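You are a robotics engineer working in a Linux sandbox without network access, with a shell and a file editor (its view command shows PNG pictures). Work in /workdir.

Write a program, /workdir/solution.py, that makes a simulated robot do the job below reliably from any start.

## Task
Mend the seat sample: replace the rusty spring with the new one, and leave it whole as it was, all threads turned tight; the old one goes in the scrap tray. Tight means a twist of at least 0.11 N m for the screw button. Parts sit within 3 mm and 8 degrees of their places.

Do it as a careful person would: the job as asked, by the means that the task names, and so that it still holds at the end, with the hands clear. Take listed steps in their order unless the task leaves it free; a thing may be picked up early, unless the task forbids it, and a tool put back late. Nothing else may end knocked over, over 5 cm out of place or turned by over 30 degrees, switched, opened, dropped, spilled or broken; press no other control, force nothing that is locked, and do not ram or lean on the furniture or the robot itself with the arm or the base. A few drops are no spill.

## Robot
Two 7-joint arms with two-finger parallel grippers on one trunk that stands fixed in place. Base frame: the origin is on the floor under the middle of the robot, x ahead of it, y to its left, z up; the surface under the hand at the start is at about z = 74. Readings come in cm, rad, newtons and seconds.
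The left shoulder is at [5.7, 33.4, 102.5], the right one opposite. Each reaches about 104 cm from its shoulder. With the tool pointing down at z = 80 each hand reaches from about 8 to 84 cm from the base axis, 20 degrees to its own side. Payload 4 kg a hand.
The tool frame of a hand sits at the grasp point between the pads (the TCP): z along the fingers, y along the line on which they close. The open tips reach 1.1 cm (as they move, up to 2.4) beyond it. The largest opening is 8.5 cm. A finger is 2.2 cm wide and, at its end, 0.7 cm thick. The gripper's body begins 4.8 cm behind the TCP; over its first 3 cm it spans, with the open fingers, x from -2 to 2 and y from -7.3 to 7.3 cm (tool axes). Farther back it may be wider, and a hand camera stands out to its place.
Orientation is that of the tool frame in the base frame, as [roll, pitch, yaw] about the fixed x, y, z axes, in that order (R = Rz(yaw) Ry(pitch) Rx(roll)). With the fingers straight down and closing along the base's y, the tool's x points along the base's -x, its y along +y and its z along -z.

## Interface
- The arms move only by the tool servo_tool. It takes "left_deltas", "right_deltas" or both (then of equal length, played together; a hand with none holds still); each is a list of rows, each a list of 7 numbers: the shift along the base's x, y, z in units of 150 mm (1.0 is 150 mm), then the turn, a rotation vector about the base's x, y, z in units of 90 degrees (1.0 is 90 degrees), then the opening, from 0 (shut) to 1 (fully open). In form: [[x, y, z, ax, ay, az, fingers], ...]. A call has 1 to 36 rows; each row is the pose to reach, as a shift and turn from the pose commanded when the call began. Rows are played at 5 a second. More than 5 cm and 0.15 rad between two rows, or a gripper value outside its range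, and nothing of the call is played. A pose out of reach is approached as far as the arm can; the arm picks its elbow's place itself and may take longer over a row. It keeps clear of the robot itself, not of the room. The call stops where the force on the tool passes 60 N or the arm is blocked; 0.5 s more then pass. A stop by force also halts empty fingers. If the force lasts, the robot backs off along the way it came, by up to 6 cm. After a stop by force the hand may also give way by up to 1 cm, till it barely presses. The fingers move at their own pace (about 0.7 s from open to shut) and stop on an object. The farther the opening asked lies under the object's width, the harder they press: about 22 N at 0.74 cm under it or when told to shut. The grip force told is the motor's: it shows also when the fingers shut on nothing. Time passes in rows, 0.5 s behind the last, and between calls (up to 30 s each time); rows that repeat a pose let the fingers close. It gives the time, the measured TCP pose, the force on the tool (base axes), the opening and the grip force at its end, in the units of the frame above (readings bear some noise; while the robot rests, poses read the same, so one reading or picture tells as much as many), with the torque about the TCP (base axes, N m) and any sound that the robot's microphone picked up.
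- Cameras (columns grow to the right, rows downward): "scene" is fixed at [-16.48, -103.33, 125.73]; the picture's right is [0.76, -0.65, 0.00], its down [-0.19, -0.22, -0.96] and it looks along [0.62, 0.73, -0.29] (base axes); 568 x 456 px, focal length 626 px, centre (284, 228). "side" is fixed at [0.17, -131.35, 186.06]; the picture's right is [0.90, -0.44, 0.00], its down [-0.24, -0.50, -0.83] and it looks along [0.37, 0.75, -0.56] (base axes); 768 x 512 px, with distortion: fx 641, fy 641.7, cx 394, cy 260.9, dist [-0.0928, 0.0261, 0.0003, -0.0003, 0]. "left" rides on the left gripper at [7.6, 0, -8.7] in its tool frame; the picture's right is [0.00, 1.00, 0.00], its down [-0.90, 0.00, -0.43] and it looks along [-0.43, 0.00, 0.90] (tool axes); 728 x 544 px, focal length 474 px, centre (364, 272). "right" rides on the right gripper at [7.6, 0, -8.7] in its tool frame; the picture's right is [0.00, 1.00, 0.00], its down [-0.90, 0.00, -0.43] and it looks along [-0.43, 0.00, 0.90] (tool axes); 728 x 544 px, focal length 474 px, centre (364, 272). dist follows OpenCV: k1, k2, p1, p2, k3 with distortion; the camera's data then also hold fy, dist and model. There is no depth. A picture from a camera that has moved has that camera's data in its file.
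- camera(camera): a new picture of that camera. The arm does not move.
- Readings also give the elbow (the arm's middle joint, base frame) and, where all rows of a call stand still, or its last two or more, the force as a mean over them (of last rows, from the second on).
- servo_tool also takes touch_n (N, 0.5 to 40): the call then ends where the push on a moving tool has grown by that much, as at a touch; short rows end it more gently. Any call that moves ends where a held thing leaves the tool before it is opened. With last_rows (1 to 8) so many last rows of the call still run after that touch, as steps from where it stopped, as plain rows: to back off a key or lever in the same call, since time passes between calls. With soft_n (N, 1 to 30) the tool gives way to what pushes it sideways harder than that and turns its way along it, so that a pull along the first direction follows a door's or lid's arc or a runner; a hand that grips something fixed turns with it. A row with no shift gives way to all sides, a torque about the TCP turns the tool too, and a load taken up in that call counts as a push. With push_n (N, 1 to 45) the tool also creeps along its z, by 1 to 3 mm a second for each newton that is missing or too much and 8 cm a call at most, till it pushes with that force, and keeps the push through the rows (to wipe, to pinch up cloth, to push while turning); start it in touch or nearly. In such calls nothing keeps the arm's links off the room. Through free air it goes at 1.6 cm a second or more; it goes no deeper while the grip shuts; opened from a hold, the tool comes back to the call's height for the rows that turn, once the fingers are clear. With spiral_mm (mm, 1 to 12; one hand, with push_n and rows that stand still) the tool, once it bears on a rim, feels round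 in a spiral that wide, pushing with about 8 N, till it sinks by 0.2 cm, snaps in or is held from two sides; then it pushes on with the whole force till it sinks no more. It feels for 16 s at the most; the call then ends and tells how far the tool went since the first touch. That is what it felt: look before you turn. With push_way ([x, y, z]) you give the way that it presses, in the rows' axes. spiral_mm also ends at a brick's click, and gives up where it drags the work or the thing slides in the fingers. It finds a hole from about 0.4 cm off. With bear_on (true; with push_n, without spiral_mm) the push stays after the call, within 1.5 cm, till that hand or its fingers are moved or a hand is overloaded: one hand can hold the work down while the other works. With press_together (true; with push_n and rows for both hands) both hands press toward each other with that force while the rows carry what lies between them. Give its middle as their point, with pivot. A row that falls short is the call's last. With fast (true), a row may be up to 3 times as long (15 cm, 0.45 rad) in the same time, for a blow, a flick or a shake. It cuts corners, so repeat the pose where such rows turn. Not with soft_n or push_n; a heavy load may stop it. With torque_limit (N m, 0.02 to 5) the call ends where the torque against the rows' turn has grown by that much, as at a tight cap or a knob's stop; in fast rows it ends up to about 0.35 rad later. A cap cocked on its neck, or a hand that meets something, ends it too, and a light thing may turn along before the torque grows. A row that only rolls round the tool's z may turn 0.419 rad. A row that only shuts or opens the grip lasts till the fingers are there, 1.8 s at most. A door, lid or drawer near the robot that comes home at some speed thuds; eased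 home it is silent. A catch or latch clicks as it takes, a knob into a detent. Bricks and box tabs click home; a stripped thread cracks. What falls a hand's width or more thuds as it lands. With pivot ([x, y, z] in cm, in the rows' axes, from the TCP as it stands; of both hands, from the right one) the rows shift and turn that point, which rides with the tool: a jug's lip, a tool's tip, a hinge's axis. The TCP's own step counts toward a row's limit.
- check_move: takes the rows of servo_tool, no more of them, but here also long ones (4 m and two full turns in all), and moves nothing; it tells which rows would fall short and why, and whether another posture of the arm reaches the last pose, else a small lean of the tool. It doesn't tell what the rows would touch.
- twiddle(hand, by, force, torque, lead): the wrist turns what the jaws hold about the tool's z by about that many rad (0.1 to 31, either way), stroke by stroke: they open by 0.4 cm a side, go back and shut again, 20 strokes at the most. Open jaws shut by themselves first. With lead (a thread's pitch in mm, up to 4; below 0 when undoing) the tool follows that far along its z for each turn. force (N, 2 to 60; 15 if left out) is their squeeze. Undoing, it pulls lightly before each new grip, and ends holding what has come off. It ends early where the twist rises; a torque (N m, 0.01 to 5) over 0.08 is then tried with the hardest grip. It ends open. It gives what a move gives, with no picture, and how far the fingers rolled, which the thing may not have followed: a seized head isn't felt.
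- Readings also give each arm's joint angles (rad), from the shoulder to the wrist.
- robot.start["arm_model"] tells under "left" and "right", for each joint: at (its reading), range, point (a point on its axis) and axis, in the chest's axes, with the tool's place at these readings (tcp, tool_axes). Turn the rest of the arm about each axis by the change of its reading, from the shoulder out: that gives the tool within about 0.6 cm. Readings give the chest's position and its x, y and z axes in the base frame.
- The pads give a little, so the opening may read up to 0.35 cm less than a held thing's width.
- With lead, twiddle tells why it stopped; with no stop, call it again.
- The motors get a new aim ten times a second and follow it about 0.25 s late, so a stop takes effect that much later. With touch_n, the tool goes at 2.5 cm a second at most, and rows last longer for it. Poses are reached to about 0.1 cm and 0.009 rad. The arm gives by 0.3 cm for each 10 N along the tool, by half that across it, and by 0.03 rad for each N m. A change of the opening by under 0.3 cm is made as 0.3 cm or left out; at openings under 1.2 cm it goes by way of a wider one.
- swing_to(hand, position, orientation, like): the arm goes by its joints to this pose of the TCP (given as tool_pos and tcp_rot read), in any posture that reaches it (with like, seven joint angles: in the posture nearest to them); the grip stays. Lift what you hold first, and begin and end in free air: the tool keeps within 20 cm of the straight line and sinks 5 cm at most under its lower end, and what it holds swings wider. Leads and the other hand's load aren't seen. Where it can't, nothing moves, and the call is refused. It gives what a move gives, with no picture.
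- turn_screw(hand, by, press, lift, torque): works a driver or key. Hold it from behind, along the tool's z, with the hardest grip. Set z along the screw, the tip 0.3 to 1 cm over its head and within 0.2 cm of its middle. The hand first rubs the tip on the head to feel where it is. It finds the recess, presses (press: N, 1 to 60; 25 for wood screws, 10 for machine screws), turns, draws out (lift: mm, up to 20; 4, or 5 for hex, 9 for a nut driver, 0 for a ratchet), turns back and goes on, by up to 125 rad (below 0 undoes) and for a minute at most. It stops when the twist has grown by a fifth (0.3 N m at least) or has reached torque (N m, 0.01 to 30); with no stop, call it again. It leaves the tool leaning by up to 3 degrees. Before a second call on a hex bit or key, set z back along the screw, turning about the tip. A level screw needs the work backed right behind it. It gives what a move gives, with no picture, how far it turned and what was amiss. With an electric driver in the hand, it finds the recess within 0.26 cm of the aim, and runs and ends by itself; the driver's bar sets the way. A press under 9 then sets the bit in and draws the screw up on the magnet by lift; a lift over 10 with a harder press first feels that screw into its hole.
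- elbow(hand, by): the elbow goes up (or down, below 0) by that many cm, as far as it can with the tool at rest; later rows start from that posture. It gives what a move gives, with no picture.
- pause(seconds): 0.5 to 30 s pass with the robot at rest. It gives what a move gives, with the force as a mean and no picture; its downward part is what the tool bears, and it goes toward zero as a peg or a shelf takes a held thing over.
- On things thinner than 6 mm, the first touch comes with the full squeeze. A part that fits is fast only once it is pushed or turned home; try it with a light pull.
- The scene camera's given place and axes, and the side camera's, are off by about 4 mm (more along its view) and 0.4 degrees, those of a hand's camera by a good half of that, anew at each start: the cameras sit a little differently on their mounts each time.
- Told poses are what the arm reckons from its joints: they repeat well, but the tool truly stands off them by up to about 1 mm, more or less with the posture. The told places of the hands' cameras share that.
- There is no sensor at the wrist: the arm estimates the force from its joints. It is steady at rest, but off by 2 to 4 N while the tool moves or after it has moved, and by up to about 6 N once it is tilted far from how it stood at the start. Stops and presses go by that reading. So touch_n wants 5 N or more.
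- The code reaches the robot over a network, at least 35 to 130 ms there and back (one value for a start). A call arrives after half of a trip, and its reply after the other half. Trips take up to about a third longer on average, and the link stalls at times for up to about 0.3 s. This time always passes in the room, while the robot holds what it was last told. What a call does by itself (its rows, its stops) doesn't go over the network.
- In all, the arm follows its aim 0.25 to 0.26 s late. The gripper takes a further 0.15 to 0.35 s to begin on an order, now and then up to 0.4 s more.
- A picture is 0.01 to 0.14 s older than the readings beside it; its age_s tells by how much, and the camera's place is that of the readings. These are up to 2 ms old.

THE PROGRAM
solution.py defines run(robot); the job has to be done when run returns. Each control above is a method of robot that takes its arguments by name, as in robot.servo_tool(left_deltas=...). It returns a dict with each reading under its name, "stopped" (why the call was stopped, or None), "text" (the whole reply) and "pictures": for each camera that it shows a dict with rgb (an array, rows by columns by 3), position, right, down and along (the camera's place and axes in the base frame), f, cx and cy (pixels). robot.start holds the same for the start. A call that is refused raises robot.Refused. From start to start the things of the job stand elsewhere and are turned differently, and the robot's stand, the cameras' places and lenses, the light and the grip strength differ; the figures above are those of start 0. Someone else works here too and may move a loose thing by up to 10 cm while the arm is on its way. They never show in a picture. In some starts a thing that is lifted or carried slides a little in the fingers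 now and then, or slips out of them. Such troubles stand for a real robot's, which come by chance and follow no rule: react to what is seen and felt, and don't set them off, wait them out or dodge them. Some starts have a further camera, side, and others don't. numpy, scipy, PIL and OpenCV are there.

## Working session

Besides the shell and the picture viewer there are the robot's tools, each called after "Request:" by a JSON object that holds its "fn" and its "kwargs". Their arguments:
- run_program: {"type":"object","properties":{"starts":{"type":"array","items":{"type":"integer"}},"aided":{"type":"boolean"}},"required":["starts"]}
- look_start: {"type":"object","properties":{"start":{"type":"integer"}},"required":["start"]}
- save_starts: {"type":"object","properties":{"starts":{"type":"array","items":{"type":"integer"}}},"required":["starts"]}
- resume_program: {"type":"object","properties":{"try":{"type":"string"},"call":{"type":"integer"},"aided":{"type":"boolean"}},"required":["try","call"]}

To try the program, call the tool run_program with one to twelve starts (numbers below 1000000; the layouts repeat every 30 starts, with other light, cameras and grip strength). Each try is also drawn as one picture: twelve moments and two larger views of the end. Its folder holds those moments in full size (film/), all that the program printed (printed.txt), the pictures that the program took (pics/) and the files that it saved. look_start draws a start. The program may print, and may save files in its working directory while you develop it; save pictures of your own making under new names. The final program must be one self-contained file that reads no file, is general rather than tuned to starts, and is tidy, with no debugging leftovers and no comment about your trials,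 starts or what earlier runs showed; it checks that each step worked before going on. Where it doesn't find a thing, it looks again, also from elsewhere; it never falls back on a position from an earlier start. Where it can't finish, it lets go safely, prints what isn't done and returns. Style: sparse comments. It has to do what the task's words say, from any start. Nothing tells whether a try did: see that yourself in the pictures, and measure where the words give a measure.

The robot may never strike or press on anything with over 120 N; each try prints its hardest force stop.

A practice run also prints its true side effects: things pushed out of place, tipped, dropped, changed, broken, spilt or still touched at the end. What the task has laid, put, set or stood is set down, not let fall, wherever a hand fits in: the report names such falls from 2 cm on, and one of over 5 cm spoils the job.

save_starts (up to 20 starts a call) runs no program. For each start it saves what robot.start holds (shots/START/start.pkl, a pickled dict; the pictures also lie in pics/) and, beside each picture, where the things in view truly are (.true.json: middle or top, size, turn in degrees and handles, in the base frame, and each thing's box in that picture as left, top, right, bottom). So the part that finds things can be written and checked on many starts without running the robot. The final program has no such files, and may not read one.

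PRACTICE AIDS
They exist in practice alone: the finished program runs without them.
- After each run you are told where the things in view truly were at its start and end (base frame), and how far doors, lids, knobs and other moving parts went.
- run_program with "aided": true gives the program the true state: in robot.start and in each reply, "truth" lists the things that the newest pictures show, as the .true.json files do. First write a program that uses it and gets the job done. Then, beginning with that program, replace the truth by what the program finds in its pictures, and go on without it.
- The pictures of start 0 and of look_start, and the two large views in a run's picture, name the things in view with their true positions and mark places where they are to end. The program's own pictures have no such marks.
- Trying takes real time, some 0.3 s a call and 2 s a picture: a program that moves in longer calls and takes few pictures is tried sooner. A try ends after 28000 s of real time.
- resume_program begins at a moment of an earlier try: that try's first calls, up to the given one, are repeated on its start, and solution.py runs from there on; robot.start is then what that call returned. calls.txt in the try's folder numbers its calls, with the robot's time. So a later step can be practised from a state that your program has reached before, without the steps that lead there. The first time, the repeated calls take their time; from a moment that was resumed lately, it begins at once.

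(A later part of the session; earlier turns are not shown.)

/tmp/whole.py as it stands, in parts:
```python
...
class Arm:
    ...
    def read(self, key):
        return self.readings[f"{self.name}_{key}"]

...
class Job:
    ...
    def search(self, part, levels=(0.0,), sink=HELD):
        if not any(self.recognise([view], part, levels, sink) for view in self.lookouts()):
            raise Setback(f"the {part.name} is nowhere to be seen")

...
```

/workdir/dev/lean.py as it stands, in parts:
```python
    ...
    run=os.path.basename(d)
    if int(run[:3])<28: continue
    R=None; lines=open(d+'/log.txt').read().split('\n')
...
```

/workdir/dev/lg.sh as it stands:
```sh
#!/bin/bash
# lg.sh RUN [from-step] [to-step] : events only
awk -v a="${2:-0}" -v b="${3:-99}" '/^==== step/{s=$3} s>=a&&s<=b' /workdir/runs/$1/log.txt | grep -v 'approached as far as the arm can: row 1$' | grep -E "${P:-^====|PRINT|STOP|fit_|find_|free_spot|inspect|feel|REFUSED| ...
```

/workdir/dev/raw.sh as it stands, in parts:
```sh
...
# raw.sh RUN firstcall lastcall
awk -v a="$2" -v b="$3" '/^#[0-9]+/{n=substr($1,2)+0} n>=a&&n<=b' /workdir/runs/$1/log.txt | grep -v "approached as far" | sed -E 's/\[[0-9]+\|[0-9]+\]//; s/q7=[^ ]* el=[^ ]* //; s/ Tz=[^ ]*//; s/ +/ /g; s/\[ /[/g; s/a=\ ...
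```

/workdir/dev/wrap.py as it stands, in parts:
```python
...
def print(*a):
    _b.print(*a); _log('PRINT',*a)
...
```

```bash
cd /workdir; sed -i "s/    if int(run\[:3\])<28: continue/    if int(run[:3])<28 or not os.path.exists(d+'\/log.txt'): continue/" dev/lean.py; python3 dev/lean.py | head -50
```

```text
270
bend \ lateral: max elbow y (count)
  -1..-0.3  46/ 46(  2)  40/ 40(  1)  40/ 40(  1)       -            -        6/  6(  1)
-0.3..   0       -            -       45/ 42(  2)  37/ 36(  2)  15/ 14(  2)  15/  6(  3)
   0.. 0.2  46/ 44( 11)  45/ 32(  5)       -       25/ 24(  2)  16/ 16(  1)   2/ -2(  2)
 0.2.. 0.4  46/ 44(  6)  38/ 36(  4)  34/ 28(  5)  30/ 17( 29)       -            -     
 0.4.. 0.6  46/ 46(  6)  33/ 28(  6)  33/ 28(  6)  32/ 29(  7)  26/ 26(  1)  14/ 10(  4)
 0.6.. 0.8  44/ 40(  4)  32/ 26(  8)  40/ 30(  6)  32/ 24(  6)  23/ 23(  1)   5/  5(  1)
 0.8.. 1.1  46/ 35(  7)  34/ 29(  7)  29/ 18(  2)  16/ 12(  2)  29/ 14(  7)   4/  1(  7)
 1.1.. 1.5  46/ 45(  7)  43/ 32(  6)  51/ 46( 13)  52/ 32( 14)  22/  8(  9)  11/  4(  9)
 1.5..   3       -       42/ 36(  3)  35/ 11( 11)  36/ 34( 13)  25/  4( 11)   4/ -3(  7)
028_start13 137 [ 1.18 -0.   56.54  0.   46.  ] True 21.24
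029_start12 64 [ 0.23 -0.74 42.31  0.75 43.  ] False 4.59
029_start19 59 [ 0.41 -0.75 40.45  0.75 45.  ] True 15.55
029_start19 60 [ 0.39 -0.75 40.63  0.75 46.  ] True 14.99
029_start19 61 [ 0.41 -0.76 40.95  0.76 46.  ] True 14.93
029_start19 62 [ 0.42 -0.78 41.25  0.78 46.  ] True 14.7
029_start19 63 [ 0.42 -0.78 41.31  0.78 46.  ] True 14.68
029_start19 64 [ 0.6  -0.77 41.65  0.78 44.  ] True 15.14
029_start19 363 [-0.32 -0.51 32.26  0.74 46.  ] True 6.77
029_start26 262 [-0.58 -0.73 28.76  0.95 45.  ] True 9.18
029_start26 308 [ 0.14 -0.95 41.45  0.97 46.  ] True 1.0
029_start26 423 [ 1.11 -0.59 51.17  0.75 46.  ] True 20.2
029_start26 424 [ 1.1  -0.6  51.57  0.77 46.  ] True 20.28
029_start26 425 [ 1.1  -0.61 51.7   0.78 45.  ] True 20.11
029_start26 426 [ 1.11 -0.61 51.76  0.78 46.  ] True 20.09
029_start26 427 [ 1.11 -0.61 51.23  0.78 45.  ] True 19.82
029_start26 428 [ 1.13 -0.6  51.25  0.77 45.  ] True 20.15
029_start26 450 [ 0.45 -0.72 39.67  0.73 46.  ] True 18.2
029_start3 54 [ 0.36 -0.76 40.83  0.76 45.  ] True 12.64
030_start122 137 [ 1.18 -0.   55.83  0.   51.  ] True 26.16
030_start122 723 [ 1.17  0.   55.75  0.   51.  ] True 26.28
034_start122 120 [ 1.17  0.   55.72  0.   51.  ] True 26.24
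034_start122 686 [ 1.16 -0.01 55.6   0.01 51.  ] True 26.25
035_start122 120 [ 1.17 -0.   55.77  0.   51.  ] True 26.13
037_start128 724 [ 1.17  0.   55.66  0.   52.  ] True 26.31
037_start147 844 [ 1.17  0.   55.68  0.   52.  ] True 26.27
038_start201 121 [ 1.19 -0.   56.65  0.   46.  ] True 21.05
038_start201 579 [ 1.47 -0.35 55.72  0.74 43.  ] False 31.5
038_start201 623 [ 0.24 -0.63 36.23  0.64 44.  ] False 8.56
038_start201 625 [ 0.1  -0.74 35.5   0.75 44.  ] False 8.71
038_start201 627 [ 0.04 -0.74 35.54  0.75 46.  ] True 8.35
038_start201 628 [ 0.04 -0.74 35.55  0.75 46.  ] True 8.41
038_start201 629 [ 0.24 -0.74 35.68  0.75 42.  ] True 8.72
038_start201 966 [ 1.18 -0.   56.44  0.   46.  ] True 21.28
038_start201 972 [ 1.18 -0.   56.49  0.   46.  ] True 21.32
038_start201 978 [ 1.18 -0.   56.44  0.   46.  ] True 21.3
038_start201 984 [ 1.18 -0.   56.39  0.   46.  ] True 21.33
038_start201 990 [ 1.17 -0.   56.41  0.   46.  ] True 21.29
038_start203 565 [ 0.12 -0.5  39.82  0.64 45.  ] True 34.13
```

```bash
cd /workdir; r(){ awk -v a="$2" -v b="$3" '/^#[0-9]+/{n=substr($1,2)+0} n>=a&&n<=b' runs/$1/log.txt | grep -v "approached as far\|fit_\|  H " | sed -E 's/\[[0-9]+\|[0-9]+\]//; s/ Tz=.* gf=[^ ]*//; s/ +/ /g; s/\[ /[/g; s/; the commanded.*//; s/ F=\[.*\]//' | cut -c1-150; }; r 038_start201 113 124; echo ...; r 038_start201 962 973; echo; for f in runs/03[0-8]_start*/log.txt; do grep -B1 "leant on" $f | paste - - - | grep -E "a=\[ ?-?0\. +-?0\. " | sed -E "s/^#([0-9]+).*a=\[(.*)\] o=.*-> \[(.*)\] h=.*el=([0-9]+).*up to ([0-9]+) N.*/\1 \2 el\4 \5N/; s/ +/ /g" | tr '\n' ';' | sed "s|^|$(basename $(dirname $f)) |; s/$/\n/"; done | cut -c1-200
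```

```text
#113 l n=1 d=[0. 0. -1.74] a=[-0. -0. 0.] o=4.6 -> [55.51 21.38 97.74] h=-3.04 q7=2.79 el=29 
#114 l n=6 d=[-0.01 -0. -2.5 ] a=[-0. -0. -0.] o=4.6 {'touch_n': 12.0} -> [55.5 21.32 95.22] h=-3.04 q7=2.78 el=29 
#115 l n=1 d=[-0. 0.01 0. ] a=[0. 0. -0.] o=4.6 -> [55.49 21.32 95.24] h=-3.04 q7=2.78 el=29 
#116 l n=1 d=[0. 0. 0.] a=[0. 0. 0.] o=2.2 -> [55.5 21.3 95.26] h=-3.04 q7=2.78 el=29 
#117 l n=14 d=[0. 0. 0.09] a=[0. 0. 5.6] o=2.2 -> [55.5 21.3 95.34] h=2.56 q7=-2.04 el=6 
#118 l n=1 d=[0. 0. 0.3] a=[0. 0. 0.] o=2.2 -> [55.5 21.3 95.34] h=2.56 q7=-2.04 el=6 
#119 l n=1 d=[-0. -0. -0.3] a=[0. 0. 0.] o=2.2 -> [55.5 21.3 95.34] h=2.56 q7=-2.04 el=6 
 tug True
#120 l n=1 d=[0. 0. 0.] a=[0. 0. 0.] o=4.6 -> [55.49 21.41 95.35] h=2.56 q7=-2.04 el=6 
#121 l n=14 d=[0. 0. 0.] a=[-0. -0. -5.6] o=4.6 -> [55.36 21.05 95.69] h=-2.96 q7=2.04 el=46 STOP
 ~ the left upper arm leant on something, up to 29 N | stopped in row 14 (left hand): the arm was blocked (upper arm on something outside)
#122 l n=1 d=[0.13 0.32 -0.36] a=[-0. 0.01 0. ] o=4.6 -> [55.54 21.24 95.73] h=-2.96 q7=2.05 el=46 
 ~ the left upper arm leant on something, up to 20 N
#123 l n=1 d=[0. 0. 0.] a=[0. 0. 0.] o=2.2 -> [55.59 21.33 95.72] h=-2.95 q7=2.05 el=46 
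 ~ the left upper arm leant on something, up to 22 N
#124 l n=14 d=[0. 0. 0.09] a=[0. 0. 5.6] o=2.2 -> [55.56 21.29 95.8 ] h=2.65 q7=-2.16 el=7 
 ~ the left upper arm leant on something, up to 21 N
...
#962 l n=1 d=[0. 0. 0.] a=[0. 0. 0.] o=4.6 -> [55.45 21.32 95.71] h=-3.04 q7=2.62 el=34 
#963 l n=14 d=[0. 0. 0.] a=[0. 0. 5.6] o=4.6 -> [55.42 21.34 95.74] h=2.56 q7=-2.09 el=8 
#964 l n=1 d=[0.03 -0.03 -0.01] a=[0. 0. 0.] o=4.6 -> [55.4 21.32 95.73] h=2.55 q7=-2.09 el=8 
#965 l n=1 d=[0. 0. 0.] a=[0. 0. 0.] o=2.2 -> [55.51 21.3 95.75] h=2.55 q7=-2.09 el=8 
#966 l n=14 d=[-0. -0. -0.09] a=[-0. -0. -5.6] o=2.2 {'torque_limit': 0.4} -> [55.36 21.28 95.63] h=-3.05 q7=2.12 el=46 
 ~ the left upper arm leant on something, up to 38 N
#967 l elbow {'by': 30} -> [55.38 21.31 95.65] h=-3.04 q7=2.68 el=32 
#968 l n=1 d=[0. 0. 0.] a=[0. 0. 0.] o=4.6 -> [55.5 21.26 95.65] h=-3.04 q7=2.68 el=32 
#969 l n=14 d=[0. 0. 0.] a=[0. 0. 5.6] o=4.6 -> [55.48 21.25 95.6 ] h=2.56 q7=-2.06 el=6 
#970 l n=1 d=[0.01 0.02 -0.01] a=[-0. 0. 0.] o=4.6 -> [55.51 21.28 95.66] h=2.56 q7=-2.05 el=7 
#971 l n=1 d=[0. 0. 0.] a=[0. 0. 0.] o=2.2 -> [55.48 21.24 95.69] h=2.56 q7=-2.05 el=7 
#972 l n=14 d=[-0. -0. -0.09] a=[-0. -0. -5.6] o=2.2 {'torque_limit': 0.4} -> [55.46 21.32 95.57] h=-3.04 q7=2.14 el=46 
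 ~ the left upper arm leant on something, up to 23 N
#973 l elbow {'by': 30} -> [55.48 21.34 95.59] h=-3.04 q7=2.64 el=34 

030_start122 137 -0. -0. -5.61 el51 12N; ~ left hand out of reach, approached as far as the arm can: row 1 | the left upper arm leant on something, up to 13 N	--	#723[995|1432] l n=14 d=[-0. -0. -0.09
034_start122 120 -0. -0. -5.59 el51 5N;686 -0. -0. -5.6 el51 18N;
035_start122 120 -0. -0. -5.6 el51 12N;
037_start128 724 -0. -0. -5.6 el52 21N;
037_start147 844 -0. -0. -5.6 el52 31N;
038_start201 121 -0. -0. -5.6 el46 29N; ~ the left upper arm leant on something, up to 20 N	#123[246|632] l n=1 d=[0. 0. 0.] a=[0. 0. 0.] o=2.2 -> [55.59 21.33 95.72] h=-2.95 q7=2.05 el=46 F=[0.3, 1.1
```

```bash
cd /workdir; cat > dev/elb.py <<'E'
import re,glob,os,sys,numpy as np,collections
pat=sys.argv[1] if len(sys.argv)>1 else '03[4-8]'
T=collections.defaultdict(list); W=collections.defaultdict(list)
for d in sorted(glob.glob(f'/workdir/runs/{pat}_start*')):
    if not os.path.exists(d+'/log.txt'): continue
    s=open(d+'/log.txt').read(); m=re.search(r'inspect \[ *(\S+) +(\S+)',s)
    if not m: continue
    S=(round(float(m[1])*2)/2,round(float(m[2])*2)/2); S=(5*round((S[0]-.5)/5)+.5,5*round((S[1]-3.5)/5)+3.5); prev=None
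    for l in s.split('\n'):
        m=re.match(r'#(\d+)\[\S+ l (?:n=\d+ d=\[.*?\] a=\[(.*?)\]|\w+).*-> \[(.*?)\] h=\S+ q7=(\S+) el=(\S+)',l)
        if not m: continue
        el,q7=float(m[5]),float(m[4]); p=np.array(m[3].split(),float)
        if m[2] and prev:
            a=np.array(m[2].split(),float)
            if abs(a[:2]).max()<.03:
                W[S].append((el-S[1],round(a[2],1),os.path.basename(d),m[1]))
                if a[2]<-.8 and abs(p[1]-S[1]-12.8)<.6 and abs(p[0]-S[0])<.6 and p[2]<97: T[S,round(a[2]*2)/2].append((prev[0],prev[1],el,q7))
        prev=el,q7
for S in sorted(W): w=sorted(W[S])[::-1]; print(S,'closest',w[:2],'n>34:',sum(x[0]>34 for x in w))
for k in sorted(T):
    if len(T[k])>3: print(k,len(T[k]),np.median(T[k],axis=0).round(1),'max el',max(t[2] for t in T[k]))
E
python3 dev/elb.py | cut -c1-170
```

```text
(55.5, 8.5) closest [(37.5, np.float64(0.0), '038_start201', '628'), (37.5, np.float64(-0.0), '038_start201', '627')] n>34: 30
(55.5, 13.5) closest [(38.5, np.float64(-5.6), '037_start147', '844'), (38.5, np.float64(-5.6), '037_start128', '724')] n>34: 43
(55.5, 18.5) closest [(35.5, np.float64(-5.6), '035_start127', '152'), (35.5, np.float64(-5.6), '035_start127', '136')] n>34: 5
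(60.5, 8.5) closest [(36.5, np.float64(0.0), '038_start154', '159'), (36.5, np.float64(-2.2), '034_start124', '619')] n>34: 255
(60.5, 13.5) closest [(34.5, np.float64(-5.1), '034_start101', '149'), (34.5, np.float64(-5.3), '034_start101', '131')] n>34: 15
(60.5, 18.5) closest [(32.5, np.float64(-5.0), '037_start148', '149'), (32.5, np.float64(-5.0), '034_start135', '152')] n>34: 0
(65.5, 8.5) closest [(32.5, np.float64(-2.1), '034_start138', '810'), (32.5, np.float64(-5.3), '035_start130', '174')] n>34: 0
(65.5, 18.5) closest [(29.5, np.float64(-5.6), '037_start156', '804'), (29.5, np.float64(-5.6), '037_start156', '163')] n>34: 0
((55.5, 8.5), -5.5) 10 [ 7.  -2.1 46.   2.1] max el 46.0
((55.5, 13.5), -5.5) 45 [ 8.  -2.  50.   2.1] max el 52.0
((55.5, 13.5), -1.0) 4 [34.   1.  47.   1.7] max el 49.0
((55.5, 18.5), -5.5) 6 [11.  -2.1 54.   2.1] max el 54.0
((60.5, 8.5), -5.5) 244 [10.  -2.2 44.   2.2] max el 45.0
((60.5, 8.5), -5.0) 12 [13.  -2.3 44.   1.8] max el 45.0
((60.5, 8.5), -1.5) 5 [26.  -0.1 42.   0.9] max el 42.0
((60.5, 8.5), -1.0) 33 [31.   0.8 41.   1.5] max el 44.0
((60.5, 13.5), -5.5) 43 [11.  -2.2 47.   2.2] max el 48.0
((60.5, 13.5), -5.0) 8 [14.  -2.3 47.   1.7] max el 48.0
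((60.5, 13.5), -1.0) 5 [34.   0.8 45.   1.5] max el 47.0
((60.5, 18.5), -5.5) 31 [14.  -2.2 51.   2.2] max el 51.0
((60.5, 18.5), -5.0) 8 [17.  -2.3 50.   1.8] max el 51.0
((65.5, 8.5), -5.5) 41 [14.  -2.3 40.   2.4] max el 41.0
((65.5, 18.5), -5.5) 26 [18.  -2.3 47.   2.3] max el 48.0
```

```bash
cd /workdir; cat > /tmp/v.py <<'E'
import re,glob,os,numpy as np
out=[]
for d in sorted(glob.glob('/workdir/runs/03[4-8]_start*')):
    if not os.path.exists(d+'/log.txt'): continue
    s=open(d+'/log.txt').read(); m=re.search(r'inspect \[ *(\S+) +(\S+)',s)
    if not m: continue
    Sy=float(m[2]); prev=None
    for l in s.split('\n'):
        m=re.match(r'#(\d+)\[\S+ l (?:n=(\d+) d=\[(.*?)\] a=\[(.*?)\]|\w+).*-> \[(.*?)\] h=\S+ q7=(\S+) el=(\S+)',l)
        if not m: continue
        el=float(m[7])
        if m[2] and prev is not None:
            a=np.array(m[4].split(),float); dd=np.array(m[3].split(),float)
            if abs(a[:2]).max()<.03 and el-Sy>33.4 and el>prev+1 and not (a[2]<-4 and abs(dd).max()<.3): out.append((round(el-Sy),os.path.basename(d)[:3]+os.path.basename(d)[9:],m[1],'n',m[2],'roll',round(a[2],1),'dy',round(dd[1]),'el',prev,el,'q7',m[6],'p',np.array(m[5].split(),float).round().tolist()))
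        prev=el
print(len(out))
for o in sorted(out)[::-1][:40:2]: print(*o)
E
python3 /tmp/v.py
```

```text
27
37 034124 619 n 6 roll -2.2 dy 0 el 24.0 45.0 q7 1.35 p [60.0, 21.0, 96.0]
36 038201 947 n 5 roll -1.8 dy 0 el 25.0 45.0 q7 0.99 p [56.0, 21.0, 96.0]
36 034129 713 n 3 roll -1.1 dy 0 el 33.0 44.0 q7 1.42 p [61.0, 21.0, 96.0]
35 038205 825 n 3 roll -1.1 dy 0 el 32.0 43.0 q7 2.01 p [61.0, 21.0, 96.0]
35 034143 651 n 3 roll -1.1 dy 0 el 33.0 43.0 q7 2.12 p [61.0, 21.0, 96.0]
34 038205 823 n 5 roll -1.7 dy 0 el 26.0 42.0 q7 0.96 p [61.0, 21.0, 96.0]
34 038201 949 n 3 roll -1.1 dy 0 el 32.0 43.0 q7 2.13 p [56.0, 21.0, 96.0]
34 037150 786 n 3 roll -1.1 dy 0 el 32.0 43.0 q7 1.50 p [61.0, 21.0, 96.0]
34 037145 833 n 3 roll -1.1 dy 0 el 30.0 42.0 q7 1.51 p [61.0, 21.0, 96.0]
34 037128 701 n 3 roll -1.1 dy 0 el 34.0 47.0 q7 2.04 p [56.0, 26.0, 96.0]
34 034142 621 n 3 roll -1.1 dy 0 el 35.0 47.0 q7 1.51 p [61.0, 26.0, 96.0]
34 034139 627 n 4 roll -1.6 dy 0 el 26.0 42.0 q7 0.93 p [61.0, 21.0, 96.0]
33 038206 864 n 4 roll -1.6 dy 0 el 26.0 42.0 q7 0.92 p [61.0, 21.0, 96.0]
33 038154 1316 n 20 roll 0.0 dy 8 el 34.0 42.0 q7 -0.12 p [52.0, 31.0, 77.0]
```

```bash
cd /workdir; P='PRINT|take_stock|best_grip|draw_out' W=130 bash dev/lg.sh 038_start150 4 4 | head -8;  echo; P='PRINT|take_stock|best_grip|draw_out' W=130 bash dev/lg.sh 038_start201 6 6 | head -30 | cut -c1-120; echo; P='PRINT|take_stock|best_grip|draw_out|  T felt' W=130 bash dev/lg.sh 038_start200 6 6 | head -14; echo; P='PRINT|take_stock|best_grip|parking|  T rusty' W=130 bash dev/lg.sh 038_start206 7 7 | head
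```

```text
PRINT DROP soft foam pad [50.31  8.86 99.41]
PRINT Trying to take off the soft foam pad: the soft foam pad is not in the hand
     take_stock soft foam pad [53.33  8.7  76.29] rel=[0. 7. 2.] tilt=37 h=90 awry=True fitted=False
     best_grip soft foam pad left None
     best_grip soft foam pad right None
PRINT Trying to take off the soft foam pad: the soft foam pad lies where no hand can take it
     take_stock soft foam pad [53.39  8.67 76.12] rel=[0. 7. 2.] tilt=36 h=90 awry=True fitted=False
     best_grip soft foam pad left None

PRINT DROP felt pad [59.35 16.72 99.46]
PRINT Trying to take off the felt pad: the felt pad is not in the hand
     take_stock felt pad [62.7  10.32 76.28] rel=[ 2. -7.  2.] tilt=26 h=85 awry=True fitted=False
     best_grip felt pad left None
     best_grip felt pad right None
PRINT Trying to take off the felt pad: the felt pad lies where no hand can take it
     take_stock felt pad [62.64 10.31 76.18] rel=[ 2. -7.  2.] tilt=25 h=85 awry=True fitted=False
     best_grip felt pad left None
     best_grip felt pad right None
PRINT Trying to take off the felt pad: the felt pad lies where no hand can take it
     take_stock felt pad [62.66 10.3  76.25] rel=[ 2. -7.  2.] tilt=26 h=85 awry=True fitted=False
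     best_grip felt pad left None
     best_grip felt pad right None
PRINT Trying to take off the felt pad: the felt pad lies where no hand can take it
     take_stock felt pad [62.68 10.3  76.21] rel=[ 2. -7.  2.] tilt=26 h=85 awry=True fitted=False
     best_grip felt pad left None
     best_grip felt pad right None
PRINT Trying to take off the felt pad: the felt pad lies where no hand can take it
     take_stock felt pad [62.69 10.36 76.1 ] rel=[ 2. -7.  2.] tilt=25 h=85 awry=True fitted=False
     best_grip felt pad left [11.   -0.    2.35] lean=0.43 h=1.5
     take_stock felt pad [66.84 33.06 79.49] rel=[ 25. -11.   6.] tilt=0 h=-16 awry=True fitted=False
     best_grip felt pad left None
     best_grip felt pad right None
     draw_out felt pad
     take_stock felt pad [59.64 34.97 79.6 ] rel=[26. -4.  6.] tilt=0 h=-17 awry=True fitted=False
     best_grip felt pad left [0.   0.   2.35] lean=0.00 h=-0.3

     T felt pad (60.5, 8.5, 87.5) -90.0 0 86.9
     T felt pad (60.5, 8.5, 88.5) -90.0 0 87.8
     T felt pad (60.5, 8.4, 89.5) -90.0 0 88.8
     T felt pad (60.5, 8.4, 90.3) -90.0 0 89.7
     T felt pad (60.5, 8.4, 91.1) -90.0 0 90.4
     T felt pad (60.5, 8.5, 92.0) -90.0 0 91.4
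     T felt pad (60.5, 8.5, 92.9) -90.0 0 92.3
     T felt pad (60.5, 8.5, 93.8) -90.0 0 93.2
     T felt pad (60.5, 8.4, 94.6) -90.0 0 94.0
PRINT DROP felt pad [66.39 15.44 99.44]
PRINT Trying to take off the felt pad: the felt pad is not in the hand
     T felt pad (68.7, 12.4, 74.6) -90.0 180 74.0
     take_stock felt pad [69.26 12.49 74.96] rel=[ 4. -9.  1.] tilt=30 h=90 awry=True fitted=False
     best_grip felt pad left None

PRINT DROP rusty spring [ 46.73 -19.73  99.45]
PRINT Trying to scrap the rusty spring: the rusty spring is not in the hand
     T rusty spring (45.8, -20.0, 77.4) -91.0 0 74.4
     best_grip rusty spring left [0.  0.  3.8] lean=0.00 h=3.1
     take_stock rusty spring [ 45.88 -20.    77.16] rel=[-29.  15.   3.] tilt=0 h=0 awry=True fitted=False
     best_grip rusty spring left [0.  0.  3.8] lean=0.00 h=3.1
     T rusty spring (52.4, -17.8, 92.5) -91.0 0 89.5
     T rusty spring (48.8, -18.5, 80.9) -91.0 0 77.9
     T rusty spring (48.8, -18.5, 77.4) -91.0 0 74.4
```

```bash
cd /workdir; ls; ls dev; wc -l src/*.py
```

```text
dev
pics
runs
shots
solution.py
src
start0
bench.py
build.py
chains.py
col.py
cy.py
drops.py
e1.py
e2.py
e3.py
e34.py
e35.py
e37.py
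e37b.py
e4.py
e5.py
e6.py
e7.py
e8.py
e9.py
ed.py
elb.py
ev.sh
final_031.py
final_036.py
lean.py
lg.sh
lib0.py
mock.py
mont.py
off.py
raw.sh
show.py
sl.sh
src_before_034
src_before_038
summ.py
tr.py
tr2.py
unused.py
wrap.py
x1.py
x2.py
x3.py
x4.py
x5.py
x6.py
x7.py
x8.py
x9.py
yw.py
zoom.py
  124 src/a_geom.py
  178 src/b_see.py
  296 src/c_parts.py
  155 src/d_map.py
  279 src/e_arm.py
  811 src/f_job.py
 1843 total
```

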